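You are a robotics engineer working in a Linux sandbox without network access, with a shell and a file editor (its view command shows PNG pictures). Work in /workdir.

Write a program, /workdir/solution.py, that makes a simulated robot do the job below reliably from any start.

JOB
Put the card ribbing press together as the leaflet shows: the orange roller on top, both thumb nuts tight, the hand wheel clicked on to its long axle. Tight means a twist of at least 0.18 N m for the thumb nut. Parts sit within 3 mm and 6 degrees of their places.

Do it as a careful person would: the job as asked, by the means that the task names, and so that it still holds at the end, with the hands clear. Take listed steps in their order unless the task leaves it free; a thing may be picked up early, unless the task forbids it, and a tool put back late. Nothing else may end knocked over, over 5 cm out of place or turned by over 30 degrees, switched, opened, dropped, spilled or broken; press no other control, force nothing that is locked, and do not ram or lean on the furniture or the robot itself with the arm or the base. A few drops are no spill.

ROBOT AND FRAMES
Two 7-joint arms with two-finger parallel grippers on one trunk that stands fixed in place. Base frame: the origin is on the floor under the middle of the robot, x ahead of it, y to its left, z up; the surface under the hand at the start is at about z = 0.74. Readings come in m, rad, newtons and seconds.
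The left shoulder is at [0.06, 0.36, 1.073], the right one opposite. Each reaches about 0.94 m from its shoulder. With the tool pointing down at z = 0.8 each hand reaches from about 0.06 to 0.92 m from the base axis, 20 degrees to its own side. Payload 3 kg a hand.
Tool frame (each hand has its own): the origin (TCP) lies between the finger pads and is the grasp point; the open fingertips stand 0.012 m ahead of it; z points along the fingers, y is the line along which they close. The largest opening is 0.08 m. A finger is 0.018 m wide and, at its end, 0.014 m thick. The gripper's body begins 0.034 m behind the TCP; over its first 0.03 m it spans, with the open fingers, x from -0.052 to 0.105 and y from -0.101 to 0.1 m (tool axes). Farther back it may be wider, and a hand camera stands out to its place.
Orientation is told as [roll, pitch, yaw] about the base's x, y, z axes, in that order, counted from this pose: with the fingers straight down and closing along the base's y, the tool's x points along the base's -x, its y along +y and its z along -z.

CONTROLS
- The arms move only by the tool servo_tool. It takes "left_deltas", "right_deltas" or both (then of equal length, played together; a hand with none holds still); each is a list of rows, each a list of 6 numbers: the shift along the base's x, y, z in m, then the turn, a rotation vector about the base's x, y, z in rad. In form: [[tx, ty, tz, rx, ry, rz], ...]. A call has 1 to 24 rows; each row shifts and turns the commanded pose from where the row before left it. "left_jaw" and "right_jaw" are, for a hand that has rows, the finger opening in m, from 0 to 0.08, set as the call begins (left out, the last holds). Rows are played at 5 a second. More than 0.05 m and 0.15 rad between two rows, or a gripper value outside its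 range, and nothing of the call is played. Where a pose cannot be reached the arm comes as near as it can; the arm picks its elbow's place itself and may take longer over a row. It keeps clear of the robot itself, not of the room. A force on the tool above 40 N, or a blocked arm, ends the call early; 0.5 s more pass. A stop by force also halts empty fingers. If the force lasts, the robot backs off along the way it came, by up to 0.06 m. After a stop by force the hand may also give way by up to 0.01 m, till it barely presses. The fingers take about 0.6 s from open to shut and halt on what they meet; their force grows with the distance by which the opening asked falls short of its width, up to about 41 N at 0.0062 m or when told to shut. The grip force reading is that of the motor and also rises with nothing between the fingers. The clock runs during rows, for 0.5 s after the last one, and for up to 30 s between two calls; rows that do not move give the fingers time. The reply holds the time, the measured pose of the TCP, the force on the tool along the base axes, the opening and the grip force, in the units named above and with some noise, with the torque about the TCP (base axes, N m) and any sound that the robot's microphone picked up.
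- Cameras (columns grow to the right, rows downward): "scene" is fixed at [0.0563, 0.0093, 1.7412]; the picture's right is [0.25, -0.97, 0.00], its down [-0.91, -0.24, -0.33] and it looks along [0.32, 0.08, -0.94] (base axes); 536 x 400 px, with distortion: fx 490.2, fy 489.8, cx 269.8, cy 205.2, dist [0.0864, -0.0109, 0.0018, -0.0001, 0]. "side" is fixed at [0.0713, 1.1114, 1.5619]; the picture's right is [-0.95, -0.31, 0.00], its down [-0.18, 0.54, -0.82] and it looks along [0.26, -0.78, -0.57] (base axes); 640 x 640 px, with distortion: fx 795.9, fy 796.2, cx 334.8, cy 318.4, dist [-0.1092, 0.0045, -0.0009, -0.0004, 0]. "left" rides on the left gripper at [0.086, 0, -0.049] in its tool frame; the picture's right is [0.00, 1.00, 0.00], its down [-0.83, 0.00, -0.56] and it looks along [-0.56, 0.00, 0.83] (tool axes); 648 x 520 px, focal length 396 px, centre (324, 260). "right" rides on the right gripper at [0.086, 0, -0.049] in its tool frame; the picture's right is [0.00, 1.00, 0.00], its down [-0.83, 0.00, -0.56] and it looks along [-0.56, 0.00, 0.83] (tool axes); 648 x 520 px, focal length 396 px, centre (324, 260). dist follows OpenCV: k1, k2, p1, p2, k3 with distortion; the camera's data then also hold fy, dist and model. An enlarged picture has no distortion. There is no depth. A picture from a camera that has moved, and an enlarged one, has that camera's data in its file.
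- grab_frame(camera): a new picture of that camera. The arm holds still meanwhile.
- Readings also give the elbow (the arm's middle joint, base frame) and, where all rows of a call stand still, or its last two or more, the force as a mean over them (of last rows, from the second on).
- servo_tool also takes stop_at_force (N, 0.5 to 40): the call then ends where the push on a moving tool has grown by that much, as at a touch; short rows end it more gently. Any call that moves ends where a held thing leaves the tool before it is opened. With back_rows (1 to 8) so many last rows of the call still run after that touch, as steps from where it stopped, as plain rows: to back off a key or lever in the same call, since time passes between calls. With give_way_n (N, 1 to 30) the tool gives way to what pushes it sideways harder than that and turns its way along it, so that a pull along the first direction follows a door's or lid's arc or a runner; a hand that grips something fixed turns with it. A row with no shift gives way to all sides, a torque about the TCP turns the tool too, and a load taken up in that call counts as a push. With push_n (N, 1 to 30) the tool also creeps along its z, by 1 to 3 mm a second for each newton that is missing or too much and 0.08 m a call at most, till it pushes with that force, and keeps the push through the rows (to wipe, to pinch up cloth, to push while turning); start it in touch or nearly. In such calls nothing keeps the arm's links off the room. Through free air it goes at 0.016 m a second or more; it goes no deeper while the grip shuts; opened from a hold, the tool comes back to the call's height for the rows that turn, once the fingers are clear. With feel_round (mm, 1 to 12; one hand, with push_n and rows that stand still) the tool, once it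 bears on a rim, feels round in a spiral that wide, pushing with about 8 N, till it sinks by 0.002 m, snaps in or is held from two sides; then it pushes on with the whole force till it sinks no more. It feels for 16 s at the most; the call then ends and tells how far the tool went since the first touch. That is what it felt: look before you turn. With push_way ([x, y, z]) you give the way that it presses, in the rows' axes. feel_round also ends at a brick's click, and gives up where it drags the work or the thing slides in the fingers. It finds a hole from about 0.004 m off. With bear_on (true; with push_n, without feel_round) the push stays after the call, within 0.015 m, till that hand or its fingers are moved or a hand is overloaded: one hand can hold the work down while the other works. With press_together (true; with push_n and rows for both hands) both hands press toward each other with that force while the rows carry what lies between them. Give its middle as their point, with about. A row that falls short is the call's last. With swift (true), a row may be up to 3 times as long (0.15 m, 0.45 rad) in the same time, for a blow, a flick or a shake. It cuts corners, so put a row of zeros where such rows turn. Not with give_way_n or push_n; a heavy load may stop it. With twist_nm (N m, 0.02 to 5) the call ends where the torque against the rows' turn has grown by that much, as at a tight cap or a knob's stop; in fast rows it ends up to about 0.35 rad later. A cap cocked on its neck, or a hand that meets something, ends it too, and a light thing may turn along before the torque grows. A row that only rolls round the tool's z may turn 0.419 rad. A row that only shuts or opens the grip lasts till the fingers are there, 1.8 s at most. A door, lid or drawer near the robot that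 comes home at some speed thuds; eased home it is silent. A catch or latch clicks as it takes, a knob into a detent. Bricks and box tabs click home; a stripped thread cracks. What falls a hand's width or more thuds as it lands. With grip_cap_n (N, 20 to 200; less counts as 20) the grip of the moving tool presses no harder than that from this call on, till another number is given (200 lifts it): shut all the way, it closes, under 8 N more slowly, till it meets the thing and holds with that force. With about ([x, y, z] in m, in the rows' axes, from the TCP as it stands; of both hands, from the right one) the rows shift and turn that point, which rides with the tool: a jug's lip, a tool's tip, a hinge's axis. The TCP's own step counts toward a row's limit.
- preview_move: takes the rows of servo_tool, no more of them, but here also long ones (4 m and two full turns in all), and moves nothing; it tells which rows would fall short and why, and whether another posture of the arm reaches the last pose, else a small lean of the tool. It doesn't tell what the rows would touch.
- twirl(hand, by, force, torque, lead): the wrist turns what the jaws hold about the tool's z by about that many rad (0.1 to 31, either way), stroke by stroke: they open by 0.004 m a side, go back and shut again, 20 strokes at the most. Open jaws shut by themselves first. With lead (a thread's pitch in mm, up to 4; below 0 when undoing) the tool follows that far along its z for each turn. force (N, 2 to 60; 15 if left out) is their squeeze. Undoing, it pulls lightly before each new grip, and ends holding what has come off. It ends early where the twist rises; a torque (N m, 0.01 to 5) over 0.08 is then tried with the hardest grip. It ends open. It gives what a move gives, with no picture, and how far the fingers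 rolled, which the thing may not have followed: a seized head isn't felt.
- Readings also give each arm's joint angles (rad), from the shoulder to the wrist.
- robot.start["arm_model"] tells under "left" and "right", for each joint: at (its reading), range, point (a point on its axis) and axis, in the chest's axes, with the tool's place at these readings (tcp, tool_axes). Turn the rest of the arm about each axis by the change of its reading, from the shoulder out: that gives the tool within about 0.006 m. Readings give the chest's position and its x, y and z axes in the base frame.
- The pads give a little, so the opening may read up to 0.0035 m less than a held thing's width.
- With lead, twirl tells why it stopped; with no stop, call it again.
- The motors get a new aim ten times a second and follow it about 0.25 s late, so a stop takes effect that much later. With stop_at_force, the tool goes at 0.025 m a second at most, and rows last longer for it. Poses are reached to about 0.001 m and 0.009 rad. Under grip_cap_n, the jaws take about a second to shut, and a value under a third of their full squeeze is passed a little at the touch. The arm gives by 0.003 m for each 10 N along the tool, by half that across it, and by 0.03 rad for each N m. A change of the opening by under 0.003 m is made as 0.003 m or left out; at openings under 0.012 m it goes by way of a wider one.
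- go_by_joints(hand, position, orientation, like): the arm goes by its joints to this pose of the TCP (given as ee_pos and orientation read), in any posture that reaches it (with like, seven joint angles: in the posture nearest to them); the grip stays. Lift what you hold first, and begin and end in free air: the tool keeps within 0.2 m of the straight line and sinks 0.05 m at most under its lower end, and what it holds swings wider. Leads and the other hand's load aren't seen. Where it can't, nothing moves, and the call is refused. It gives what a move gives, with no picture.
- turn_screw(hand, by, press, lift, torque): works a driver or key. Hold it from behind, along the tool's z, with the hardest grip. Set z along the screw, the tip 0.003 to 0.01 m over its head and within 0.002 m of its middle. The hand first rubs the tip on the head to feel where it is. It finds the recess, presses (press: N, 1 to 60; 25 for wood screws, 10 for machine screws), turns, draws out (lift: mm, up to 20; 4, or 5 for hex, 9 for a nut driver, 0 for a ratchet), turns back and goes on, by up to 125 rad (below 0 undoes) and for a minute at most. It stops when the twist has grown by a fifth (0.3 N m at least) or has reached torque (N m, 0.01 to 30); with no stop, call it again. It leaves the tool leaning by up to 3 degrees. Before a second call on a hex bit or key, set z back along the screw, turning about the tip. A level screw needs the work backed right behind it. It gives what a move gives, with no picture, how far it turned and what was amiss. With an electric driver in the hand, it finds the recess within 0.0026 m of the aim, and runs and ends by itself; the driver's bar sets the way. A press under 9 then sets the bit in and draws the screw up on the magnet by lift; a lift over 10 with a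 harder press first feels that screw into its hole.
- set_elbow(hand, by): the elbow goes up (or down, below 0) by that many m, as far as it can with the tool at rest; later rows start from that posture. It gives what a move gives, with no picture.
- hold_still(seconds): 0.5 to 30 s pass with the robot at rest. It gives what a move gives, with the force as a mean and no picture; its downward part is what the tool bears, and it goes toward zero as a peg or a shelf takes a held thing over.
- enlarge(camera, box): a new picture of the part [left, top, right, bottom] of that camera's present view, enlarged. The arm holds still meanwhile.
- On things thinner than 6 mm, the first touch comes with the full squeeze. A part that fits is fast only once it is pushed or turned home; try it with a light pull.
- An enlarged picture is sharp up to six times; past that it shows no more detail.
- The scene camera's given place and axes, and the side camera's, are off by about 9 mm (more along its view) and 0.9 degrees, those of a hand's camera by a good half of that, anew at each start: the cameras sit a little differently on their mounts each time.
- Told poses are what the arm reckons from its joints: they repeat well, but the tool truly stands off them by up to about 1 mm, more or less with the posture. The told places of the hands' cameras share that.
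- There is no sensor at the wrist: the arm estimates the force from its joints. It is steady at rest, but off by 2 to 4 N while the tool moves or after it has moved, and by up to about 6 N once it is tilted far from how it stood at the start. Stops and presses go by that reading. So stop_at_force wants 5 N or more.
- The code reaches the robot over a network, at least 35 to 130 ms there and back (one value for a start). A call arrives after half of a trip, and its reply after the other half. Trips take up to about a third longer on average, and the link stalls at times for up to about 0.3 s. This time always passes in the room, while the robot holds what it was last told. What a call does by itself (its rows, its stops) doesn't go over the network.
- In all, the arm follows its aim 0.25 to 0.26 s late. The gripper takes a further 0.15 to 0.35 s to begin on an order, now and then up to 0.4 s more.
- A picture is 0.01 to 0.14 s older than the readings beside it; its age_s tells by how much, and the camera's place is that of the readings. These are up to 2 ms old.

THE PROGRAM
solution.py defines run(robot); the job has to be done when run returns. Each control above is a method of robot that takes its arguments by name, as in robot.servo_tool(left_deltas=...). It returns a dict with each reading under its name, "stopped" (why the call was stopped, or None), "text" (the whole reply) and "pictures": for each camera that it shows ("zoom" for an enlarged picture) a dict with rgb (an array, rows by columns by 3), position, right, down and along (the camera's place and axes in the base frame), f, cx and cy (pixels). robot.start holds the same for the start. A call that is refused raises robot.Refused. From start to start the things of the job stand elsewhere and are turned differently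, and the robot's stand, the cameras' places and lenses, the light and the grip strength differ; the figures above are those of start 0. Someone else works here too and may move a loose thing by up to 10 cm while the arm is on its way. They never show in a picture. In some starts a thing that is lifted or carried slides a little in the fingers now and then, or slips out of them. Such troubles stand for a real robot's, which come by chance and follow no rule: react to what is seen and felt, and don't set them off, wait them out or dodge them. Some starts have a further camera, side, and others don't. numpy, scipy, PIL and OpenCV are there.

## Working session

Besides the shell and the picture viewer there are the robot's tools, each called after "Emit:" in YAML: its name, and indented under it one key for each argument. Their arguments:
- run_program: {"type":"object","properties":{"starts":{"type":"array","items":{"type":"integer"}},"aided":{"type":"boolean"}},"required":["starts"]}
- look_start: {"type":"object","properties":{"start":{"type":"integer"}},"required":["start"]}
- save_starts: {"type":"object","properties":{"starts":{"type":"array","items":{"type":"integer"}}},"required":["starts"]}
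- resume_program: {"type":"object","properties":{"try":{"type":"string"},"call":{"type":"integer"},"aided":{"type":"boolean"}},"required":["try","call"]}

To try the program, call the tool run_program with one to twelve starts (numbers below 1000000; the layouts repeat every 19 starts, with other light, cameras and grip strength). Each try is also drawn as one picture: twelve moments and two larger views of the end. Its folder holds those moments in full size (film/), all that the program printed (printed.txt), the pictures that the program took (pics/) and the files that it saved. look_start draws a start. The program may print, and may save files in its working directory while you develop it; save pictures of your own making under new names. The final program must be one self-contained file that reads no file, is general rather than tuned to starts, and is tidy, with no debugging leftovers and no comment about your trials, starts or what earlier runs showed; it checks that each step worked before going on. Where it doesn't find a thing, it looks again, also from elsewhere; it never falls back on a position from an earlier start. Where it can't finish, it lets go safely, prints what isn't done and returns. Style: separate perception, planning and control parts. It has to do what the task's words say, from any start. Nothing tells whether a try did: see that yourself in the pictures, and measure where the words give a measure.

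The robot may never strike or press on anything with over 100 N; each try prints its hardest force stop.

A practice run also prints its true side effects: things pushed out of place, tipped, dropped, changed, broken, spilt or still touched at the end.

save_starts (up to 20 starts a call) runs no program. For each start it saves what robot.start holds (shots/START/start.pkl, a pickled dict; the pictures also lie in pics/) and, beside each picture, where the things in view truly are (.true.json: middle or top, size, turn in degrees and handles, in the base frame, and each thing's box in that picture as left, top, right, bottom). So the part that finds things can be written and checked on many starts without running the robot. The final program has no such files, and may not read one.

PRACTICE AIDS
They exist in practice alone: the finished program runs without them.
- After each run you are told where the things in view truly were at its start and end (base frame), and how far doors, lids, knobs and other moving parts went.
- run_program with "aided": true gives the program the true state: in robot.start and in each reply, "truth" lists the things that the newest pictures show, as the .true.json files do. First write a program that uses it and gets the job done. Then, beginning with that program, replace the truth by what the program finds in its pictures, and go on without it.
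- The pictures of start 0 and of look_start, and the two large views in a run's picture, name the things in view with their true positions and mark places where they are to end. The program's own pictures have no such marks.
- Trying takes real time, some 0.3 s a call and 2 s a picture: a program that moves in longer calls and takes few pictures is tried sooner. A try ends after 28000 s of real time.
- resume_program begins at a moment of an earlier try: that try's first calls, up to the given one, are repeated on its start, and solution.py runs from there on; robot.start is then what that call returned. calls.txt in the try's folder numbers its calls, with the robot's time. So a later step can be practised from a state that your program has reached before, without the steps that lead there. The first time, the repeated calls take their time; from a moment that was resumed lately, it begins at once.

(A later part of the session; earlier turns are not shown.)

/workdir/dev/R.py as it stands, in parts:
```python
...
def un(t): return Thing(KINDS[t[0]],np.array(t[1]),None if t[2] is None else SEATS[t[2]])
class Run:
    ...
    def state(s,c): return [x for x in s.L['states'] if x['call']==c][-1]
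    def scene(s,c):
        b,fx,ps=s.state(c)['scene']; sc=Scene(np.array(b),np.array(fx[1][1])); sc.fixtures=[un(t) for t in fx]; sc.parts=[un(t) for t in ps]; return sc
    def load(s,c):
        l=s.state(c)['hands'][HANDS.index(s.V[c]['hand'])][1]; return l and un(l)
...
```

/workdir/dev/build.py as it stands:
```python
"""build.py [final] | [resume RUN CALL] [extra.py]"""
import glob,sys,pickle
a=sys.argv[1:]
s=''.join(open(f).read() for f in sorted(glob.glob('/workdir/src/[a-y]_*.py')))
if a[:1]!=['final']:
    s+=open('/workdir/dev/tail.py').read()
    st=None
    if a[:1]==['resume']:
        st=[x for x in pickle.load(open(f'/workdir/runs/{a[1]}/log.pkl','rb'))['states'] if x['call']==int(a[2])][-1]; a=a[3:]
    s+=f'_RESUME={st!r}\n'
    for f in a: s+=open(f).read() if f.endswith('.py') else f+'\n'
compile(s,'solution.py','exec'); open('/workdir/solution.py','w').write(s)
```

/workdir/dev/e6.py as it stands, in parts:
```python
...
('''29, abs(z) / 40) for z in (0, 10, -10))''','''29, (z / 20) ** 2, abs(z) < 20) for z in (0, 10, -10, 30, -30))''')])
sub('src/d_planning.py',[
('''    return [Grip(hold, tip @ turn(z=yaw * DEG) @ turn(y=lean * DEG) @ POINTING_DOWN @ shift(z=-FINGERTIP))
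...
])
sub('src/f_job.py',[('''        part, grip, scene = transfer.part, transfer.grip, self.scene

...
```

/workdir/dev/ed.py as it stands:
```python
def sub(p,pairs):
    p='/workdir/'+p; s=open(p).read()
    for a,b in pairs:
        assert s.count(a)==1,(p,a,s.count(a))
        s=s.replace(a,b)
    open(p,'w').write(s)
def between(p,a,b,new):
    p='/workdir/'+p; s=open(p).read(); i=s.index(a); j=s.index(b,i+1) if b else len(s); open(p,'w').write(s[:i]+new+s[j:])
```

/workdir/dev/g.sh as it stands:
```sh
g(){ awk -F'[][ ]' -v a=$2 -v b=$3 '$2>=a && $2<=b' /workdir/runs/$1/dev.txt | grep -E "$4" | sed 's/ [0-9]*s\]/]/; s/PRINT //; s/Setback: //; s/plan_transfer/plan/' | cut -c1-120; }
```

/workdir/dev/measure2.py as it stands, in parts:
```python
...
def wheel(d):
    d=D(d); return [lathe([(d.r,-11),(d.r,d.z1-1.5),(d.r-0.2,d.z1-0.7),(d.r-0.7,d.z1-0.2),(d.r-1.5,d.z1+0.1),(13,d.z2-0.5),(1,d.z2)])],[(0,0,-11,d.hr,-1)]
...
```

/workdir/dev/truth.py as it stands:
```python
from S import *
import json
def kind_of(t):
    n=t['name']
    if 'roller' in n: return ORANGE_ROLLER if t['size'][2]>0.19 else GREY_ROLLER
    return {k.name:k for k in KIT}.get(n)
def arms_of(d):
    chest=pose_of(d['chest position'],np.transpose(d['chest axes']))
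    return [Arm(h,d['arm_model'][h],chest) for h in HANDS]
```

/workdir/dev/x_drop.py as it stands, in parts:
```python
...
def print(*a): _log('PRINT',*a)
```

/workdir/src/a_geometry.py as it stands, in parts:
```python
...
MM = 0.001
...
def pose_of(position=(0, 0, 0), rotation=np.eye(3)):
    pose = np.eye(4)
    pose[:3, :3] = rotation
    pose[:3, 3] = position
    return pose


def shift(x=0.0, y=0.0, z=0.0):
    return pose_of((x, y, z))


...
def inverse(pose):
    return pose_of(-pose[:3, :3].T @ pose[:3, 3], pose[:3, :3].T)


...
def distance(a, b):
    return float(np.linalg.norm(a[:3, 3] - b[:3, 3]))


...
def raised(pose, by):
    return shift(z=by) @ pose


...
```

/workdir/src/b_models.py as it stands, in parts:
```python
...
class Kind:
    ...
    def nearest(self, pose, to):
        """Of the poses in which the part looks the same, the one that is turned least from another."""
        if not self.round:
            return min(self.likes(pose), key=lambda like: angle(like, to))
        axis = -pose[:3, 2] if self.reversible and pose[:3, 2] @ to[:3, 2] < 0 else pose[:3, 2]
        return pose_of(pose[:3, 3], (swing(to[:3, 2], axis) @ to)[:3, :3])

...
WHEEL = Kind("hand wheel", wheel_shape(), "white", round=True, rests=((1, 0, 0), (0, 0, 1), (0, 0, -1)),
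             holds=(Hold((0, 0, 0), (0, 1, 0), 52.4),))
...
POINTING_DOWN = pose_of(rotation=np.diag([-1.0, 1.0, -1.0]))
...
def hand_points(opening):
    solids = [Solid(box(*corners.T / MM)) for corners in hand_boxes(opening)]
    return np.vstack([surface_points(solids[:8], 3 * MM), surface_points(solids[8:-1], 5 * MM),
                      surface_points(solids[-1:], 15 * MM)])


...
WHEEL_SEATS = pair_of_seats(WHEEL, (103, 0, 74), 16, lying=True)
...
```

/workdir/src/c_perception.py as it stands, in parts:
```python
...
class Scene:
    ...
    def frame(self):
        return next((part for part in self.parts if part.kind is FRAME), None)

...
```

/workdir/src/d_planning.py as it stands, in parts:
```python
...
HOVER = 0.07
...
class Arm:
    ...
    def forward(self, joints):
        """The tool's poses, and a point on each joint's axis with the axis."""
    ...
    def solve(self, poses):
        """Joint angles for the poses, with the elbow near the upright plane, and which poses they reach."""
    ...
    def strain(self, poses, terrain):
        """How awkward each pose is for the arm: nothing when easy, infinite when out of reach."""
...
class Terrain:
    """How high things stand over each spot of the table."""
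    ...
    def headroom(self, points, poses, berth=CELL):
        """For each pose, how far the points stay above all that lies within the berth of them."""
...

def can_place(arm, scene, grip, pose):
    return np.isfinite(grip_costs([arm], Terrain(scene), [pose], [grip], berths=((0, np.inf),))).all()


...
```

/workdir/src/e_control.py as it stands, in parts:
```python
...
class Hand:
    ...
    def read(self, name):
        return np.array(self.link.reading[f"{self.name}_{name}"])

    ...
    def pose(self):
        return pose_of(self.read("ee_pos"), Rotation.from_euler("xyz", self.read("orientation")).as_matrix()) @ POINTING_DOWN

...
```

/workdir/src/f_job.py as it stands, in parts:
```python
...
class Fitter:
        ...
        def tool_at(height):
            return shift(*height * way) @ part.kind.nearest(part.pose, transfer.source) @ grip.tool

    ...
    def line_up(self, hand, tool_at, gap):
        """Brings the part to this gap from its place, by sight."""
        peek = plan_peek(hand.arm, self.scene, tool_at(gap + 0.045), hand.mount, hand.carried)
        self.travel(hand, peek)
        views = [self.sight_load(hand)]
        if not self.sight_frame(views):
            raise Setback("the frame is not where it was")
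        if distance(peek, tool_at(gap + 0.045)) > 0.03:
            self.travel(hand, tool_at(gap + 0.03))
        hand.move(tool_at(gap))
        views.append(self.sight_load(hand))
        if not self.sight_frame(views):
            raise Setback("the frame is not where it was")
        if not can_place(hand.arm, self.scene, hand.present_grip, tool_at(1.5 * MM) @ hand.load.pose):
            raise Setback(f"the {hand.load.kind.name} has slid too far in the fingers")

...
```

```bash
cd /workdir; cd dev; tail -14 ../runs/030_start90/dev.txt | cut -c1-110; for d in ../runs/030_start*; do echo $(basename $d) $(grep -E "click_on" $d/dev.txt | sed 's/.*short \([0-9.]*\).*/\1/' | tr '\n' ' ') "|" $(grep "find_in_seat wheel" $d/dev.txt | sed 's/.*d=//') "| lower_in>2.5:" $(grep "feel lower_in" $d/dev.txt | sed 's/.*short \([0-9.]*\).*/\1/' | awk '$1>2.5' | tr '\n' ' '); done
```

```text
[278 859s] set_jaw left 55.7 42.3N 
[280 861s] find_in_hand wheel m=0.93 n=78 d=0.1/0.5  
[280 861s] find_frame frame m=0.68 n=147 d=0.3/0.1  
[283 865s] find_in_hand wheel m=0.94 n=78 d=0.5/1.8  
[283 865s] find_frame frame m=0.68 n=323 d=0.3/0.0  
[284 867s]   stopped: stopped in row 8 (right hand): the force on the tool changed by as much as was asked; th
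[284 867s] feel click_on short 5.1 F [ 0.5 -0.3 -1.8] 
[288 871s]   extra {'heard': 'snap'}
[291 874s] find_in_hand wheel m=0.95 n=79 d=0.4/1.9  
[291 874s] find_frame frame m=0.67 n=218 d=0.1/0.0  
[299 888s] find_frame frame m=0.64 n=199 d=0.4/0.0  
[299 888s] find_in_seat wheel m=0.93 n=170 d=1.3/0.3  
[301 897s] PRINT The press is assembled.
[301 897s] END
030_start121 3.6 | 0.5/0.8 | lower_in>2.5: 6.4 6.2
030_start86 4.0 | 0.5/0.5 | lower_in>2.5: 6.5 6.2
030_start87 3.0 | 0.4/0.3 | lower_in>2.5: 6.7 6.0
030_start88 5.6 | 0.8/0.2 | lower_in>2.5: 6.0 6.1
030_start89 2.5 | 1.1/0.2 | lower_in>2.5: 6.1 6.1
030_start90 5.1 | 1.3/0.3 | lower_in>2.5: 5.9 6.0
030_start91 3.0 | 0.3/0.2 | lower_in>2.5: 6.0 6.1
030_start92 3.5 | 0.5/0.3 | lower_in>2.5: 36.9 5.7 5.6
030_start93 3.4 | 0.8/0.2 | lower_in>2.5: 6.2 5.6
030_start95 4.3 | 0.7/0.1 | lower_in>2.5: 6.2 5.6
030_start96 3.6 | 0.8/0.2 | lower_in>2.5: 6.3 6.0
030_start97 3.3 | 0.6/0.4 | lower_in>2.5: 5.8 6.0
```

View /workdir/runs/030_start90/film.png

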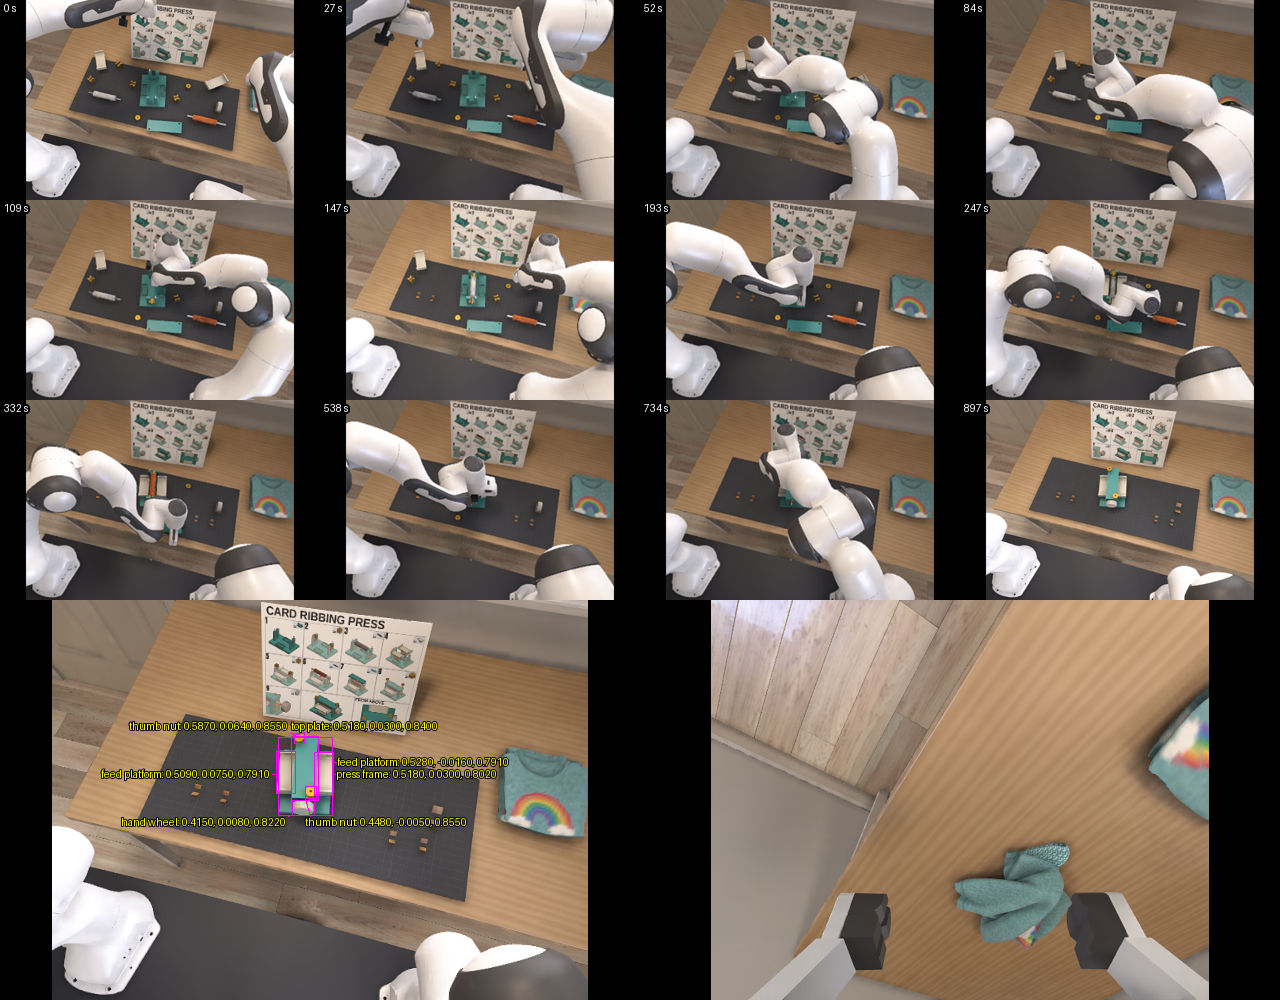

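```bash
cd /workdir/dev; . g.sh; grep -n -B9 -A7 "short 36.9" ../runs/030_start92/dev.txt | cut -c1-125; echo; grep -B16 -A6 "slid too far" ../runs/030_start89/dev.txt | cut -c1-125; echo; grep -B7 -A6 "not where it was" ../runs/030_start88/dev.txt | cut -c1-125
```

```text
24-[37 55s] fit block m=0.80 n=619 d=0.4/0.5  
25-[38 57s] feel reach_for short 1.3 F [-0.9  0.4 -1.6] 
26-[39 58s] set_jaw left 25.9 27.1N 
27-[41 60s] find_in_hand block m=0.83 n=266 d=0.9/0.3  
28-[43 66s] find_in_hand block m=0.86 n=264 d=1.4/0.2  
29-[43 66s] find_frame frame m=0.76 n=856 d=0.8/0.2  
30-[45 69s] find_in_hand block m=0.89 n=264 d=0.1/0.2  
31-[45 69s] find_frame frame m=0.75 n=1595 d=0.1/0.1  
32-[46 72s]   stopped: stopped in row 5 (left hand): the force on the tool changed by as much as was asked; the commanded pos
33:[46 72s] feel lower_in short 36.9 F [ 0.4 -1.1 -0.1] 
34-[49 75s] find_in_hand block m=0.87 n=263 d=0.1/0.1  
35-[49 75s] find_frame frame m=0.74 n=862 d=0.3/0.0  
36-[51 78s] find_in_hand block m=0.87 n=263 d=0.1/0.1  
37-[51 78s] find_frame frame m=0.69 n=1522 d=0.2/0.0  
38-[52 82s] feel lower_in short 1.3 F [ 0.2 -3.5  0.6] 
39-[55 86s] find_frame frame m=0.75 n=802 d=0.2/0.1  
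40-[55 86s] find_in_seat block m=0.76 n=126 d=0.3/0.1  

[300 994s] fit wheel m=1.00 n=332 d=0.5/0.2  
[301 997s] feel reach_for short 0.8 F [ 0.4 -0.6 -0.7] 
[302 998s] set_jaw right 51.0 42.5N 
[304 1000s] find_in_hand wheel m=0.99 n=106 d=0.5/0.1  
[307 1010s] find_in_hand wheel m=0.94 n=106 d=0.2/2.3  
[307 1010s] find_frame frame m=0.63 n=255 d=2.0/0.2  
[310 1013s] find_in_hand wheel m=0.89 n=106 d=0.1/0.5  
[310 1013s] find_frame frame m=0.66 n=468 d=0.3/0.2  
[310 1013s] plan_brace press frame 1.7 left hold [-45   0   4] gc 0.0 tilt 15  
[313 1020s] find_frame frame m=0.57 n=31 d=2.2/0.1  
[314 1024s] feel brace short 0.7 F [ 0.4 -2.5  1.3] 
[315 1026s] set_jaw left 55.8 42.5N 
[317 1028s] find_in_hand wheel m=0.94 n=106 d=0.2/1.8  
[317 1028s] find_frame frame m=0.67 n=249 d=0.4/0.1  
[320 1032s] find_in_hand wheel m=0.88 n=106 d=0.2/0.6  
[320 1032s] find_frame frame m=0.69 n=469 d=0.3/0.1  
[320 1032s] PRINT Setback: the hand wheel has slid too far in the fingers
[325 1042s] set_jaw right 51.0 43.2N 
[328 1052s] find_in_hand wheel m=0.99 n=106 d=0.1/1.4  
[329 1055s] feel put_down short 1.3 F [-0.2 -0.1  1.6] 
[337 1073s] find_frame frame m=0.67 n=362 d=0.6/0.0  
[337 1073s] find_frame frame m=0.77 n=213 d=1.5/0.0  
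[338 1073s] identify hand wheel m=0.96 at [510. 149. 758.] tilt 0  

[285 765s] plan_transfer thumb nut 0.0 left hold [0 0 6] gc 0.0 tilt 6 0 slide 0  
[290 779s] find_again nut m=0.92 n=109 d=2.2/6.3  
[292 781s] plan_transfer thumb nut 0.0 left hold [0 0 6] gc 0.0 tilt 0 0 slide 0  
[294 783s] find_again nut m=0.00 n=109 d=2.1/1.0  
[296 786s] find_again nut m=0.00 n=110 d=0.3/1.3  
[298 790s] find_again nut m=0.00 n=110 d=2.3/1.2  
[300 794s] find_again nut m=0.00 n=110 d=1.1/0.3  
[300 794s] PRINT Setback: the thumb nut is not where it was
[306 812s] find_frame frame m=0.56 n=259 d=3.5/0.3  
[306 812s] find_frame frame m=0.73 n=270 d=0.9/0.2  
[307 812s] identify hand wheel m=0.18 at [322.  17. 766.] tilt 91  
[308 812s] identify hand wheel m=0.22 at [ 762. -272.  768.] tilt 68  
[309 812s] identify hand wheel m=0.25 at [422. 584. 766.] tilt 94  
[310 812s] identify hand wheel m=0.23 at [647. 584. 767.] tilt 111  
```

```bash
cd /workdir/dev; python - <<'E'
from R import *
r=Run('030_start89')
for c in (310,320):
    sc=r.scene(c); st=r.state(c); m,l,g=st['hands'][1]; l=un(l)
    q=r.L['calls'][c-2][2]; h='right'
    tool=pose_of(q[h+'_ee_pos'],Rotation.from_euler('xyz',q[h+'_orientation']).as_matrix())@POINTING_DOWN
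    seat=min(WHEEL_SEATS,key=lambda s:distance(sc.frame.pose@s.pose,tool))
    place=WHEEL.nearest(sc.frame.pose@shift(*1.5*MM*seat.way_out)@seat.pose,tool@l.pose)
    t=place@inverse(l.pose); T=Terrain(sc); arm=r.arms[1]
    print(c,q[h+'_joint angles'],T.headroom(hand_points(0.0624),[t],0))
    for hh in (0,HOVER):
        p=raised(t,hh)[None]; j,ok=arm.solve(p); print('  ',j,ok,arm.strain(p,T),np.minimum(j-arm.low,arm.high-j).min(), np.linalg.norm(arm.forward(j)[1][0,5]-arm.far_shoulder))
E
. g.sh; g 030_start89 290 380 "plan_"
```

```text
310 [0.532, 0.428, 0.307, 2.332, -1.745, 0.937, 1.96] [0.03]
   [[ 1.27  0.52 -0.51  2.24 -1.56  0.6   1.93]] [ True] [1.27] 0.026064938951603 0.5180467916064124
   [[ 1.08  0.29 -0.31  2.3  -1.53  0.72  1.76]] [ True] [0.57] 0.20193957305437094 0.5168742314863484
320 [0.527, 0.442, 0.295, 2.309, -1.782, 0.935, 1.967] [0.03]
   [[ 1.28  0.52 -0.52  2.24 -1.59  0.6   1.96]] [ True] [inf] -0.005633651574284304 0.5170005556330561
   [[ 1.08  0.29 -0.31  2.31 -1.56  0.72  1.78]] [ True] [0.66] 0.17405909185557755 0.516348640820848
[292] plan hand wheel 6.5 right hold [0 0 0] gc 0.9 tilt 45 52 slide 0  (3s)
[310] plan_brace press frame 1.7 left hold [-45   0   4] gc 0.0 tilt 15  
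[338] plan hand wheel 6.5 right hold [0 0 0] gc 0.9 tilt 45 52 slide 0  
[353] plan_brace press frame 1.8 left hold [-45   0   4] gc 0.0 tilt 15  
```

```bash
cd /workdir && python - <<'E'
import sys; sys.path.insert(0,'dev')
from ed import *
sub('src/f_job.py',[('''        if not can_place(hand.arm, self.scene, hand.present_grip, tool_at(1.5 * MM) @ hand.load.pose):
''','''        if not has_room(self.scene, tool_at(1.5 * MM), hand.grip.opening):
''')])
sub('src/d_planning.py',[('''def can_place(arm, scene, grip, pose):
''','''def has_room(scene, tool, opening):
    return Terrain(scene).headroom(hand_points(opening), [tool], 0)[0] > MM


def can_place(arm, scene, grip, pose):
''')])
E
python dev/build.py; cat > dev/chk.py <<'E'
"""chk.py GLOB : wheel touch, wheel confirm, bad lower_in, nut test per run"""
import sys,glob,re,pickle
for d in sorted(glob.glob('/workdir/runs/'+sys.argv[1])):
    t=open(d+'/dev.txt').read()
    f=lambda p:[float(x) for x in re.findall(p,t)]
    C=pickle.load(open(d+'/log.pkl','rb'))['calls']
    tw=[(c[1]['torque'],round(c[2]['fingers rolled'],2),'T' if 'torque asked' in (c[2]['stopped'] or '') else '-') for c in C if c[0]=='twirl' and c[1]['by']==1 and c[1]['torque']<0.25]
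    seat=[(m[0],m[1],m[2]) for m in re.findall(r'find_in_seat (\w+) m=(\S+) n=\d+ d=([\d.]+)',t) if float(m[2])>1.4 or float(m[1])<0.5]
    print(d.split('start')[-1],'wheel',f(r'click_on short ([\d.]+)'),f(r'find_in_seat wheel.*d=([\d.]+)/'),'low',[x for x in f(r'lower_in short ([\d.]+)') if x>8 or 2.5<x<5],'nuts',' '.join(f'{b}{c}' for a,b,c in tw),*[' '.join(s) for s in seat])
E
python dev/chk.py '030*'
```

```text
121 wheel [3.6] [0.5] low [] nuts 0.99- 0.02T 0.04T
86 wheel [4.0] [0.5] low [] nuts 0.04T 0.04T
87 wheel [3.0] [0.4] low [] nuts 0.28T 0.04T 0.04T
88 wheel [5.6] [0.8] low [] nuts 0.99- 0.49T 0.02T 0.04T
89 wheel [2.5] [1.1] low [] nuts 0.54T 0.02T 0.04T
90 wheel [5.1] [1.3] low [] nuts 0.04T 0.04T block 0.56 4.3
91 wheel [3.0] [0.3] low [] nuts 0.54T 0.02T 0.04T
92 wheel [3.5] [0.5] low [36.9] nuts 0.04T 0.04T
93 wheel [3.4] [0.8] low [] nuts 0.99- 0.04T 0.65T 0.04T
95 wheel [4.3] [0.7] low [] nuts 0.04T 0.04T
96 wheel [3.6] [0.8] low [] nuts 0.02T 0.04T
97 wheel [3.3] [0.6] low [] nuts 0.19T 0.99- 0.04T 0.38T 0.99- 0.99- 0.04T
```

Emit:
run_program:
  starts: [98,99,108,109,110,111,112,113,119,120,122,123]

```text
start 98: the program ran to its end; ended at 1017 s after 388 calls; force stops 0; side effects: none; picture: runs/031_start98/film.png
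truly, at the start (base frame, m): press frame middle [0.636, 0.051, 0.802], turned 73.0 degrees; bearing block middle [0.454, 0.126, 0.763], turned 48.0 degrees; bearing block middle [0.833, 0.344, 0.755], turned -26.0 degrees; bearing block middle [0.446, 0.261, 0.763], turned 17.0 degrees; bearing block middle [0.73, 0.246, 0.763], turned 170.0 degrees; ribbed roller middle [0.52, 0.27, 0.765], turned -3.0 degrees; ribbed roller middle [0.52, -0.279, 0.765], turned 4.0 degrees; feed platform middle [0.675, 0.421, 0.777], turned 81.0 degrees; feed platform middle [0.636, -0.412, 0.777], turned -178.0 degrees; top plate middle [0.485, 0.0, 0.756], turned -90.0 degrees; thumb nut middle [0.423, -0.037, 0.755], turned -97.0 degrees; thumb nut middle [0.645, -0.231, 0.755], turned -158.0 degrees; hand wheel middle [0.605, -0.33, 0.776], turned -91.0 degrees; black project board middle [0.575, 0.0, 0.751], turned -90.0 degrees
truly, at the end (base frame, m): press frame middle [0.635, 0.051, 0.802], turned 73.0 degrees; bearing block middle [0.657, 0.123, 0.787], turned -107.0 degrees; bearing block middle [0.614, -0.021, 0.787], turned -107.0 degrees; bearing block middle [0.657, 0.123, 0.817], turned -107.0 degrees; ribbed roller middle [0.635, 0.052, 0.792], turned -17.0 degrees; ribbed roller middle [0.633, 0.043, 0.822], turned -17.0 degrees; feed platform middle [0.679, 0.038, 0.791], turned 73.0 degrees; feed platform middle [0.591, 0.066, 0.791], turned -107.0 degrees; top plate middle [0.635, 0.051, 0.84], turned -107.0 degrees; thumb nut middle [0.632, -0.026, 0.855], turned -123.0 degrees; thumb nut middle [0.638, 0.129, 0.855], turned -146.0 degrees; hand wheel middle [0.605, -0.047, 0.822], turned 162.0 degrees
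Setback: stopped in row 13 (left hand): the held thing left the tool
Setback: the bearing block is not where it was
Setback: stopped in row 7 (left hand): the held thing left the tool
The press is assembled.

start 99: the program ran to its end; ended at 994 s after 371 calls; force stops 0; side effects: none; picture: runs/031_start99/film.png
truly, at the start (base frame, m): press frame middle [0.598, -0.054, 0.802], turned 87.0 degrees; bearing block middle [0.716, 0.367, 0.763], turned 15.0 degrees; bearing block middle [0.557, 0.145, 0.763], turned 159.0 degrees; bearing block middle [0.553, 0.346, 0.763], turned 168.0 degrees; bearing block middle [0.648, 0.335, 0.763], turned -173.0 degrees; ribbed roller middle [0.507, 0.276, 0.765], turned 2.0 degrees; ribbed roller middle [0.519, -0.273, 0.765], turned 7.0 degrees; feed platform middle [0.679, 0.215, 0.777], turned 74.0 degrees; feed platform middle [0.755, -0.354, 0.776], turned -39.0 degrees; top plate middle [0.461, 0.057, 0.756], turned 88.0 degrees; thumb nut middle [0.462, 0.206, 0.755], turned -123.0 degrees; thumb nut middle [0.432, -0.251, 0.755], turned -113.0 degrees; hand wheel middle [0.605, -0.322, 0.776], turned -91.0 degrees; black project board middle [0.568, 0.007, 0.751], turned -89.0 degrees; folded teal t-shirt middle [0.746, -0.582, 0.771], turned -89.0 degrees; folded teal t-shirt middle [0.749, -0.578, 0.75], turned -91.0 degrees
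truly, at the end (base frame, m): press frame middle [0.598, -0.055, 0.802], turned 87.0 degrees; bearing block middle [0.602, 0.02, 0.787], turned 87.0 degrees; bearing block middle [0.594, -0.13, 0.787], turned 87.0 degrees; bearing block middle [0.594, -0.13, 0.817], turned 87.0 degrees; bearing block middle [0.602, 0.021, 0.817], turned -93.0 degrees; ribbed roller middle [0.598, -0.055, 0.792], turned -3.0 degrees; ribbed roller middle [0.598, -0.063, 0.822], turned 177.0 degrees; feed platform middle [0.644, -0.056, 0.791], turned 87.0 degrees; feed platform middle [0.551, -0.052, 0.791], turned -93.0 degrees; top plate middle [0.598, -0.055, 0.84], turned 87.0 degrees; thumb nut middle [0.613, -0.13, 0.855], turned -165.0 degrees; thumb nut middle [0.582, 0.021, 0.855], turned -97.0 degrees; hand wheel middle [0.593, -0.158, 0.822], turned -3.0 degrees
Setback: stopped in row 5 (right hand): the held thing left the tool
Setback: stopped in row 5 (right hand): the held thing left the tool
The press is assembled.

start 108: the program ran to its end; ended at 1257 s after 437 calls; force stops 0; side effects: none; picture: runs/031_start108/film.png
truly, at the start (base frame, m): press frame middle [0.623, -0.023, 0.802], turned 8.0 degrees; bearing block middle [0.595, 0.103, 0.763], turned -118.0 degrees; bearing block middle [0.44, 0.272, 0.763], turned 104.0 degrees; bearing block middle [0.625, 0.292, 0.763], turned 167.0 degrees; bearing block middle [0.571, 0.376, 0.763], turned -57.0 degrees; ribbed roller middle [0.52, 0.32, 0.765], turned 2.0 degrees; ribbed roller middle [0.52, -0.229, 0.765], turned 9.0 degrees; feed platform middle [0.737, 0.342, 0.777], turned -102.0 degrees; feed platform middle [0.738, -0.247, 0.777], turned 107.0 degrees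; top plate middle [0.416, -0.032, 0.756], turned 82.0 degrees; thumb nut middle [0.577, 0.425, 0.755], turned -4.0 degrees; thumb nut middle [0.715, 0.093, 0.755], turned 80.0 degrees; hand wheel middle [0.605, -0.28, 0.776], turned -92.0 degrees; black project board middle [0.575, 0.05, 0.751], turned -90.0 degrees; folded teal t-shirt middle [0.746, -0.532, 0.771], turned -89.0 degrees; folded teal t-shirt middle [0.749, -0.528, 0.75], turned -91.0 degrees
truly, at the end (base frame, m): press frame middle [0.623, -0.022, 0.802], turned 8.0 degrees; bearing block middle [0.548, -0.032, 0.787], turned -172.0 degrees; bearing block middle [0.697, -0.013, 0.787], turned -172.0 degrees; bearing block middle [0.548, -0.032, 0.817], turned 8.0 degrees; bearing block middle [0.698, -0.012, 0.817], turned -172.0 degrees; ribbed roller middle [0.623, -0.022, 0.792], turned -82.0 degrees; ribbed roller middle [0.614, -0.024, 0.822], turned 98.0 degrees; feed platform middle [0.629, -0.069, 0.791], turned -173.0 degrees; feed platform middle [0.617, 0.024, 0.791], turned -172.0 degrees; top plate middle [0.623, -0.023, 0.84], turned -172.0 degrees; thumb nut middle [0.695, 0.007, 0.855], turned -53.0 degrees; thumb nut middle [0.551, -0.051, 0.855], turned 136.0 degrees; hand wheel middle [0.52, -0.037, 0.822], turned 98.0 degrees
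Setback: stopped in row 14 (right hand): the held thing left the tool
Setback: stopped in row 22 (left hand): the held thing left the tool
Setback: stopped in row 8 (left hand): the held thing left the tool
Setback: stopped in row 5 (left hand): the held thing left the tool
The press is assembled.

start 109: the program ran to its end; ended at 980 s after 354 calls; force stops 0; side effects: none; picture: runs/031_start109/film.png
truly, at the start (base frame, m): press frame middle [0.518, 0.029, 0.802], turned 12.0 degrees; bearing block middle [0.494, 0.374, 0.763], turned 157.0 degrees; bearing block middle [0.624, 0.258, 0.763], turned 154.0 degrees; bearing block middle [0.501, -0.104, 0.763], turned 121.0 degrees; bearing block middle [0.523, 0.145, 0.763], turned -91.0 degrees; ribbed roller middle [0.42, 0.27, 0.765], turned -2.0 degrees; ribbed roller middle [0.42, -0.279, 0.765], turned 5.0 degrees; feed platform middle [0.608, 0.356, 0.777], turned -153.0 degrees; feed platform middle [0.634, -0.291, 0.777], turned -52.0 degrees; top plate middle [0.336, -0.079, 0.756], turned 100.0 degrees; thumb nut middle [0.348, 0.066, 0.755], turned 147.0 degrees; thumb nut middle [0.591, -0.152, 0.755], turned -54.0 degrees; hand wheel middle [0.505, -0.33, 0.776], turned -92.0 degrees; black project board middle [0.475, 0.0, 0.751], turned -90.0 degrees; folded teal t-shirt middle [0.646, -0.582, 0.771], turned -89.0 degrees; folded teal t-shirt middle [0.649, -0.578, 0.75], turned -91.0 degrees
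truly, at the end (base frame, m): press frame middle [0.518, 0.029, 0.802], turned 12.0 degrees; bearing block middle [0.591, 0.045, 0.817], turned 12.0 degrees; bearing block middle [0.591, 0.045, 0.787], turned -168.0 degrees; bearing block middle [0.445, 0.014, 0.817], turned -168.0 degrees; bearing block middle [0.445, 0.014, 0.787], turned 12.0 degrees; ribbed roller middle [0.518, 0.029, 0.792], turned 102.0 degrees; ribbed roller middle [0.508, 0.028, 0.822], turned -78.0 degrees; feed platform middle [0.527, -0.017, 0.791], turned -168.0 degrees; feed platform middle [0.508, 0.075, 0.791], turned 12.0 degrees; top plate middle [0.518, 0.029, 0.84], turned -168.0 degrees; thumb nut middle [0.588, 0.063, 0.855], turned 89.0 degrees; thumb nut middle [0.448, -0.005, 0.855], turned -61.0 degrees; hand wheel middle [0.416, 0.008, 0.822], turned 101.0 degrees
Setback: stopped in row 8 (right hand): the held thing left the tool
Setback: stopped in row 21 (right hand): the held thing left the tool
The press is assembled.

start 110: the program ran to its end; ended at 994 s after 336 calls; force stops 0; side effects: none; picture: runs/031_start110/film.png
truly, at the start (base frame, m): press frame middle [0.579, 0.002, 0.802], turned -90.0 degrees; bearing block middle [0.609, 0.128, 0.763], turned -88.0 degrees; bearing block middle [0.514, 0.175, 0.763], turned -86.0 degrees; bearing block middle [0.597, 0.428, 0.763], turned -49.0 degrees; bearing block middle [0.476, 0.401, 0.763], turned -173.0 degrees; ribbed roller middle [0.462, 0.272, 0.765], turned -1.0 degrees; ribbed roller middle [0.466, -0.277, 0.765], turned 5.0 degrees; feed platform middle [0.621, 0.306, 0.777], turned 94.0 degrees; feed platform middle [0.596, -0.241, 0.777], turned 113.0 degrees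; top plate middle [0.429, 0.001, 0.756], turned -90.0 degrees; thumb nut middle [0.352, -0.037, 0.755], turned -78.0 degrees; thumb nut middle [0.417, -0.176, 0.755], turned 164.0 degrees; hand wheel middle [0.551, -0.328, 0.776], turned -93.0 degrees; black project board middle [0.519, 0.002, 0.751], turned -90.0 degrees; folded teal t-shirt middle [0.696, -0.582, 0.771], turned -89.0 degrees; folded teal t-shirt middle [0.699, -0.578, 0.75], turned -91.0 degrees
truly, at the end (base frame, m): press frame middle [0.579, 0.003, 0.802], turned -89.0 degrees; bearing block middle [0.58, -0.072, 0.817], turned -89.0 degrees; bearing block middle [0.58, -0.072, 0.787], turned -89.0 degrees; bearing block middle [0.578, 0.078, 0.787], turned -89.0 degrees; bearing block middle [0.577, 0.078, 0.817], turned -89.0 degrees; ribbed roller middle [0.579, 0.003, 0.792], turned 1.0 degrees; ribbed roller middle [0.579, -0.006, 0.822], turned 1.0 degrees; feed platform middle [0.626, 0.004, 0.791], turned 91.0 degrees; feed platform middle [0.532, 0.002, 0.791], turned 91.0 degrees; top plate middle [0.579, 0.002, 0.84], turned 91.0 degrees; thumb nut middle [0.558, 0.078, 0.855], turned -64.0 degrees; thumb nut middle [0.6, -0.072, 0.855], turned 168.0 degrees; hand wheel middle [0.581, -0.101, 0.822], turned 1.0 degrees
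The press is assembled.

start 111: the program ran to its end; ended at 1261 s after 481 calls; force stops 0; side effects: none; picture: runs/031_start111/film.png
truly, at the start (base frame, m): press frame middle [0.593, 0.072, 0.802], turned 8.0 degrees; bearing block middle [0.71, 0.429, 0.759], turned 94.0 degrees; bearing block middle [0.52, 0.426, 0.763], turned 1.0 degrees; bearing block middle [0.538, 0.246, 0.763], turned -168.0 degrees; bearing block middle [0.632, 0.254, 0.763], turned 11.0 degrees; ribbed roller middle [0.47, 0.37, 0.765], turned 1.0 degrees; ribbed roller middle [0.47, -0.179, 0.765], turned 5.0 degrees; feed platform middle [0.585, 0.569, 0.761], turned 9.0 degrees; feed platform middle [0.601, -0.141, 0.777], turned 87.0 degrees; top plate middle [0.435, 0.1, 0.756], turned -90.0 degrees; thumb nut middle [0.357, -0.057, 0.755], turned 131.0 degrees; thumb nut middle [0.396, -0.201, 0.755], turned 113.0 degrees; hand wheel middle [0.555, -0.23, 0.776], turned -92.0 degrees; ribbing press leaflet middle [0.827, 0.117, 0.873], turned -89.0 degrees; folded teal t-shirt middle [0.696, -0.482, 0.771], turned -89.0 degrees; folded teal t-shirt middle [0.699, -0.478, 0.75], turned -91.0 degrees
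truly, at the end (base frame, m): press frame middle [0.592, 0.073, 0.802], turned 7.0 degrees; bearing block middle [0.518, 0.063, 0.817], turned 7.0 degrees; bearing block middle [0.667, 0.083, 0.817], turned -173.0 degrees; bearing block middle [0.666, 0.083, 0.787], turned -173.0 degrees; bearing block middle [0.518, 0.064, 0.787], turned 8.0 degrees; ribbed roller middle [0.593, 0.074, 0.792], turned 98.0 degrees; ribbed roller middle [0.583, 0.072, 0.822], turned -83.0 degrees; feed platform middle [0.598, 0.027, 0.791], turned 7.0 degrees; feed platform middle [0.586, 0.12, 0.791], turned -172.0 degrees; top plate middle [0.592, 0.073, 0.84], turned 7.0 degrees; thumb nut middle [0.664, 0.102, 0.855], turned 149.0 degrees; thumb nut middle [0.52, 0.044, 0.855], turned 140.0 degrees; hand wheel middle [0.489, 0.06, 0.822], turned -83.0 degrees
Setback: the top plate does not go in
Setback: the thumb nut has come off its stud
Setback: the thumb nut is not where it was
Setback: stopped in row 5 (left hand): the held thing left the tool
Setback: the thumb nut has come off its stud
The press is assembled.

start 112: the program ran to its end; ended at 1299 s after 487 calls; force stops 1, the hardest at 56 N; side effects: none; picture: runs/031_start112/film.png
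truly, at the start (base frame, m): press frame middle [0.547, 0.057, 0.802], turned -70.0 degrees; bearing block middle [0.465, 0.409, 0.763], turned 84.0 degrees; bearing block middle [0.289, 0.221, 0.759], turned 137.0 degrees; bearing block middle [0.675, 0.288, 0.753], turned 162.0 degrees; bearing block middle [0.656, 0.402, 0.76], turned -69.0 degrees; ribbed roller middle [0.42, 0.32, 0.765], turned -1.0 degrees; ribbed roller middle [0.42, -0.229, 0.765], turned 3.0 degrees; feed platform middle [0.571, 0.479, 0.777], turned -73.0 degrees; feed platform middle [0.616, -0.218, 0.777], turned -179.0 degrees; top plate middle [0.377, 0.071, 0.756], turned 83.0 degrees; thumb nut middle [0.586, 0.267, 0.755], turned 125.0 degrees; thumb nut middle [0.353, -0.22, 0.755], turned -2.0 degrees; hand wheel middle [0.505, -0.28, 0.776], turned -92.0 degrees; black project board middle [0.475, 0.05, 0.751], turned -90.0 degrees; folded teal t-shirt middle [0.646, -0.532, 0.771], turned -89.0 degrees; folded teal t-shirt middle [0.649, -0.528, 0.75], turned -91.0 degrees
truly, at the end (base frame, m): press frame middle [0.546, 0.058, 0.802], turned -70.0 degrees; bearing block middle [0.521, 0.128, 0.787], turned 110.0 degrees; bearing block middle [0.572, -0.012, 0.817], turned -70.0 degrees; bearing block middle [0.52, 0.128, 0.817], turned -70.0 degrees; bearing block middle [0.572, -0.013, 0.787], turned -70.0 degrees; ribbed roller middle [0.547, 0.057, 0.792], turned 20.0 degrees; ribbed roller middle [0.549, 0.049, 0.822], turned 20.0 degrees; feed platform middle [0.59, 0.074, 0.791], turned -70.0 degrees; feed platform middle [0.502, 0.042, 0.791], turned -70.0 degrees; top plate middle [0.547, 0.057, 0.84], turned 110.0 degrees; thumb nut middle [0.59, -0.006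, 0.855], turned 63.0 degrees; thumb nut middle [0.502, 0.122, 0.855], turned 32.0 degrees; hand wheel middle [0.582, -0.04, 0.822], turned 23.0 degrees
Setback: stopped in row 3 (left hand): the held thing left the tool
Setback: stopped in row 10 (right hand): the held thing left the tool
Setback: stopped in row 24 (left hand): the held thing left the tool
Setback: stopped in row 6 (right hand): the held thing left the tool
Setback: the thumb nut is not where it was
The press is assembled.

start 113: the program ran to its end; ended at 1040 s after 382 calls; force stops 0; side effects: none; picture: runs/031_start113/film.png
truly, at the start (base frame, m): press frame middle [0.526, 0.064, 0.802], turned -89.0 degrees; bearing block middle [0.634, 0.052, 0.763], turned -157.0 degrees; bearing block middle [0.473, 0.248, 0.763], turned -4.0 degrees; bearing block middle [0.456, 0.424, 0.763], turned 119.0 degrees; bearing block middle [0.474, 0.352, 0.763], turned -160.0 degrees; ribbed roller middle [0.406, 0.332, 0.765], turned 0.0 degrees; ribbed roller middle [0.417, -0.217, 0.765], turned 3.0 degrees; feed platform middle [0.617, 0.448, 0.777], turned 143.0 degrees; feed platform middle [0.653, -0.255, 0.775], turned 13.0 degrees; top plate middle [0.385, 0.071, 0.756], turned 74.0 degrees; thumb nut middle [0.562, 0.213, 0.755], turned 153.0 degrees; thumb nut middle [0.608, -0.336, 0.755], turned 50.0 degrees; hand wheel middle [0.503, -0.266, 0.776], turned -93.0 degrees; ribbing press leaflet middle [0.815, 0.014, 0.873], turned -94.0 degrees; black project board middle [0.466, 0.063, 0.751], turned -89.0 degrees
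truly, at the end (base frame, m): press frame middle [0.525, 0.064, 0.802], turned -88.0 degrees; bearing block middle [0.527, -0.01, 0.817], turned -88.0 degrees; bearing block middle [0.527, -0.011, 0.787], turned -88.0 degrees; bearing block middle [0.522, 0.14, 0.787], turned 92.0 degrees; bearing block middle [0.522, 0.139, 0.817], turned -88.0 degrees; ribbed roller middle [0.525, 0.065, 0.792], turned 2.0 degrees; ribbed roller middle [0.525, 0.055, 0.822], turned 2.0 degrees; feed platform middle [0.571, 0.066, 0.791], turned 92.0 degrees; feed platform middle [0.478, 0.063, 0.791], turned 92.0 degrees; top plate middle [0.525, 0.065, 0.84], turned 92.0 degrees; thumb nut middle [0.503, 0.139, 0.855], turned -100.0 degrees; thumb nut middle [0.546, -0.01, 0.855], turned 73.0 degrees; hand wheel middle [0.528, -0.04, 0.822], turned -178.0 degrees
Setback: stopped in row 5 (right hand): the held thing left the tool
Setback: the thumb nut has come off its stud
The press is assembled.

start 119: the program ran to its end; ended at 996 s after 346 calls; force stops 0; side effects: none; picture: runs/031_start119/film.png
truly, at the start (base frame, m): press frame middle [0.556, 0.056, 0.802], turned -2.0 degrees; bearing block middle [0.394, 0.25, 0.763], turned 170.0 degrees; bearing block middle [0.571, 0.543, 0.76], turned -13.0 degrees; bearing block middle [0.442, 0.234, 0.763], turned 136.0 degrees; bearing block middle [0.275, 0.159, 0.753], turned 161.0 degrees; ribbed roller middle [0.42, 0.37, 0.765], turned 1.0 degrees; ribbed roller middle [0.42, -0.179, 0.765], turned 6.0 degrees; feed platform middle [0.345, 0.367, 0.777], turned -115.0 degrees; feed platform middle [0.519, -0.153, 0.777], turned -167.0 degrees; top plate middle [0.389, 0.052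, 0.756], turned 86.0 degrees; thumb nut middle [0.502, 0.472, 0.755], turned -90.0 degrees; thumb nut middle [0.312, -0.103, 0.755], turned 179.0 degrees; hand wheel middle [0.505, -0.23, 0.776], turned -92.0 degrees; folded teal t-shirt middle [0.646, -0.482, 0.771], turned -89.0 degrees; folded teal t-shirt middle [0.649, -0.478, 0.75], turned -91.0 degrees; ribbing press leaflet middle [0.792, 0.155, 0.873], turned -92.0 degrees
truly, at the end (base frame, m): press frame middle [0.556, 0.056, 0.802], turned -2.0 degrees; bearing block middle [0.481, 0.06, 0.817], turned 178.0 degrees; bearing block middle [0.481, 0.059, 0.787], turned 178.0 degrees; bearing block middle [0.631, 0.053, 0.787], turned -2.0 degrees; bearing block middle [0.631, 0.053, 0.817], turned 178.0 degrees; ribbed roller middle [0.557, 0.057, 0.792], turned -92.0 degrees; ribbed roller middle [0.548, 0.057, 0.822], turned 88.0 degrees; feed platform middle [0.558, 0.103, 0.791], turned -2.0 degrees; feed platform middle [0.554, 0.009, 0.791], turned 177.0 degrees; top plate middle [0.556, 0.057, 0.84], turned -3.0 degrees; thumb nut middle [0.632, 0.072, 0.855], turned -128.0 degrees; thumb nut middle [0.48, 0.04, 0.855], turned -179.0 degrees; hand wheel middle [0.453, 0.061, 0.822], turned 88.0 degrees
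The press is assembled.

start 120: the program ran to its end; ended at 1299 s after 495 calls; force stops 0; side effects: none; picture: runs/031_start120/film.png
truly, at the start (base frame, m): press frame middle [0.642, 0.052, 0.802], turned -110.0 degrees; bearing block middle [0.455, 0.229, 0.763], turned 115.0 degrees; bearing block middle [0.459, 0.424, 0.763], turned 31.0 degrees; bearing block middle [0.448, 0.115, 0.763], turned -70.0 degrees; bearing block middle [0.642, 0.564, 0.753], turned 42.0 degrees; ribbed roller middle [0.513, 0.375, 0.765], turned 1.0 degrees; ribbed roller middle [0.506, -0.174, 0.765], turned 7.0 degrees; feed platform middle [0.703, 0.443, 0.777], turned -56.0 degrees; feed platform middle [0.426, -0.226, 0.777], turned -86.0 degrees; top plate middle [0.425, -0.037, 0.756], turned 105.0 degrees; thumb nut middle [0.592, 0.398, 0.755], turned -53.0 degrees; thumb nut middle [0.663, -0.229, 0.755], turned -97.0 degrees; hand wheel middle [0.59, -0.226, 0.776], turned -92.0 degrees; black project board middle [0.564, 0.104, 0.751], turned -91.0 degrees; folded teal t-shirt middle [0.746, -0.482, 0.771], turned -89.0 degrees; folded teal t-shirt middle [0.749, -0.478, 0.75], turned -91.0 degrees
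truly, at the end (base frame, m): press frame middle [0.642, 0.052, 0.802], turned -110.0 degrees; bearing block middle [0.616, -0.019, 0.787], turned 70.0 degrees; bearing block middle [0.668, 0.123, 0.817], turned 70.0 degrees; bearing block middle [0.668, 0.122, 0.787], turned -110.0 degrees; bearing block middle [0.616, -0.019, 0.817], turned 70.0 degrees; ribbed roller middle [0.642, 0.052, 0.792], turned 159.0 degrees; ribbed roller middle [0.639, 0.043, 0.822], turned -20.0 degrees; feed platform middle [0.685, 0.036, 0.791], turned -110.0 degrees; feed platform middle [0.598, 0.068, 0.791], turned -110.0 degrees; top plate middle [0.642, 0.051, 0.84], turned 70.0 degrees; thumb nut middle [0.649, 0.129, 0.855], turned -135.0 degrees; thumb nut middle [0.634, -0.025, 0.855], turned -96.0 degrees; hand wheel middle [0.606, -0.045, 0.822], turned -19.0 degrees
Setback: stopped in row 7 (left hand): the held thing left the tool
Setback: stopped in row 8 (left hand): the held thing left the tool
Setback: stopped in row 4 (right hand): the held thing left the tool
Setback: the thumb nut has come off its stud
Setback: the thumb nut is not where it was
The press is assembled.

start 122: the program ran to its end; ended at 1027 s after 340 calls; force stops 0; side effects: none; picture: runs/031_start122/film.png
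truly, at the start (base frame, m): press frame middle [0.702, -0.114, 0.802], turned -101.0 degrees; bearing block middle [0.756, 0.13, 0.763], turned -140.0 degrees; bearing block middle [0.496, 0.198, 0.763], turned 12.0 degrees; bearing block middle [0.471, -0.024, 0.763], turned -138.0 degrees; bearing block middle [0.498, 0.049, 0.763], turned -103.0 degrees; ribbed roller middle [0.57, 0.22, 0.765], turned 2.0 degrees; ribbed roller middle [0.57, -0.329, 0.765], turned 8.0 degrees; feed platform middle [0.741, 0.323, 0.777], turned -155.0 degrees; feed platform middle [0.741, -0.311, 0.777], turned 159.0 degrees; top plate middle [0.513, -0.123, 0.753], turned -178.0 degrees; thumb nut middle [0.446, -0.196, 0.749], turned -109.0 degrees; thumb nut middle [0.635, -0.296, 0.755], turned 94.0 degrees; hand wheel middle [0.655, -0.38, 0.776], turned -92.0 degrees; black project board middle [0.625, -0.05, 0.751], turned -90.0 degrees; ribbing press leaflet middle [0.966, -0.078, 0.873], turned -94.0 degrees
truly, at the end (base frame, m): press frame middle [0.702, -0.114, 0.802], turned -101.0 degrees; bearing block middle [0.716, -0.039, 0.817], turned -101.0 degrees; bearing block middle [0.688, -0.188, 0.787], turned -100.0 degrees; bearing block middle [0.715, -0.039, 0.787], turned -101.0 degrees; bearing block middle [0.688, -0.187, 0.817], turned -101.0 degrees; ribbed roller middle [0.702, -0.114, 0.792], turned -10.0 degrees; ribbed roller middle [0.7, -0.122, 0.822], turned -11.0 degrees; feed platform middle [0.655, -0.104, 0.791], turned -101.0 degrees; feed platform middle [0.748, -0.123, 0.791], turned 78.0 degrees; top plate middle [0.701, -0.114, 0.84], turned -101.0 degrees; thumb nut middle [0.697, -0.036, 0.855], turned -160.0 degrees; thumb nut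 middle [0.707, -0.191, 0.855], turned 26.0 degrees; hand wheel middle [0.683, -0.215, 0.822], turned 169.0 degrees
The press is assembled.

start 123: the program ran to its end; ended at 936 s after 332 calls; force stops 0; side effects: none; picture: runs/031_start123/film.png
truly, at the start (base frame, m): press frame middle [0.537, 0.156, 0.802], turned -89.0 degrees; bearing block middle [0.48, 0.497, 0.763], turned 31.0 degrees; bearing block middle [0.477, 0.444, 0.763], turned -150.0 degrees; bearing block middle [0.341, 0.24, 0.763], turned -55.0 degrees; bearing block middle [0.354, 0.378, 0.763], turned -60.0 degrees; ribbed roller middle [0.419, 0.425, 0.765], turned -1.0 degrees; ribbed roller middle [0.425, -0.124, 0.765], turned 6.0 degrees; feed platform middle [0.633, 0.456, 0.777], turned -61.0 degrees; feed platform middle [0.508, -0.019, 0.777], turned -88.0 degrees; top plate middle [0.391, 0.09, 0.756], turned 105.0 degrees; thumb nut middle [0.54, 0.311, 0.755], turned 58.0 degrees; thumb nut middle [0.33, -0.062, 0.755], turned -138.0 degrees; hand wheel middle [0.51, -0.174, 0.776], turned -93.0 degrees; black project board middle [0.477, 0.156, 0.751], turned -89.0 degrees; ribbing press leaflet middle [0.813, 0.117, 0.873], turned -86.0 degrees; folded teal t-shirt middle [0.646, -0.432, 0.771], turned -89.0 degrees
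truly, at the end (base frame, m): press frame middle [0.536, 0.156, 0.802], turned -89.0 degrees; bearing block middle [0.536, 0.232, 0.817], turned 90.0 degrees; bearing block middle [0.536, 0.231, 0.787], turned -89.0 degrees; bearing block middle [0.538, 0.082, 0.787], turned -89.0 degrees; bearing block middle [0.537, 0.082, 0.817], turned -89.0 degrees; ribbed roller middle [0.537, 0.157, 0.792], turned -179.0 degrees; ribbed roller middle [0.537, 0.148, 0.822], turned 1.0 degrees; feed platform middle [0.583, 0.157, 0.791], turned -89.0 degrees; feed platform middle [0.49, 0.155, 0.791], turned -89.0 degrees; top plate middle [0.536, 0.156, 0.84], turned 91.0 degrees; thumb nut middle [0.516, 0.231, 0.855], turned 95.0 degrees; thumb nut middle [0.557, 0.082, 0.855], turned -137.0 degrees; hand wheel middle [0.538, 0.053, 0.822], turned 180.0 degrees
Setback: the bearing block is not where it was
The press is assembled.
```

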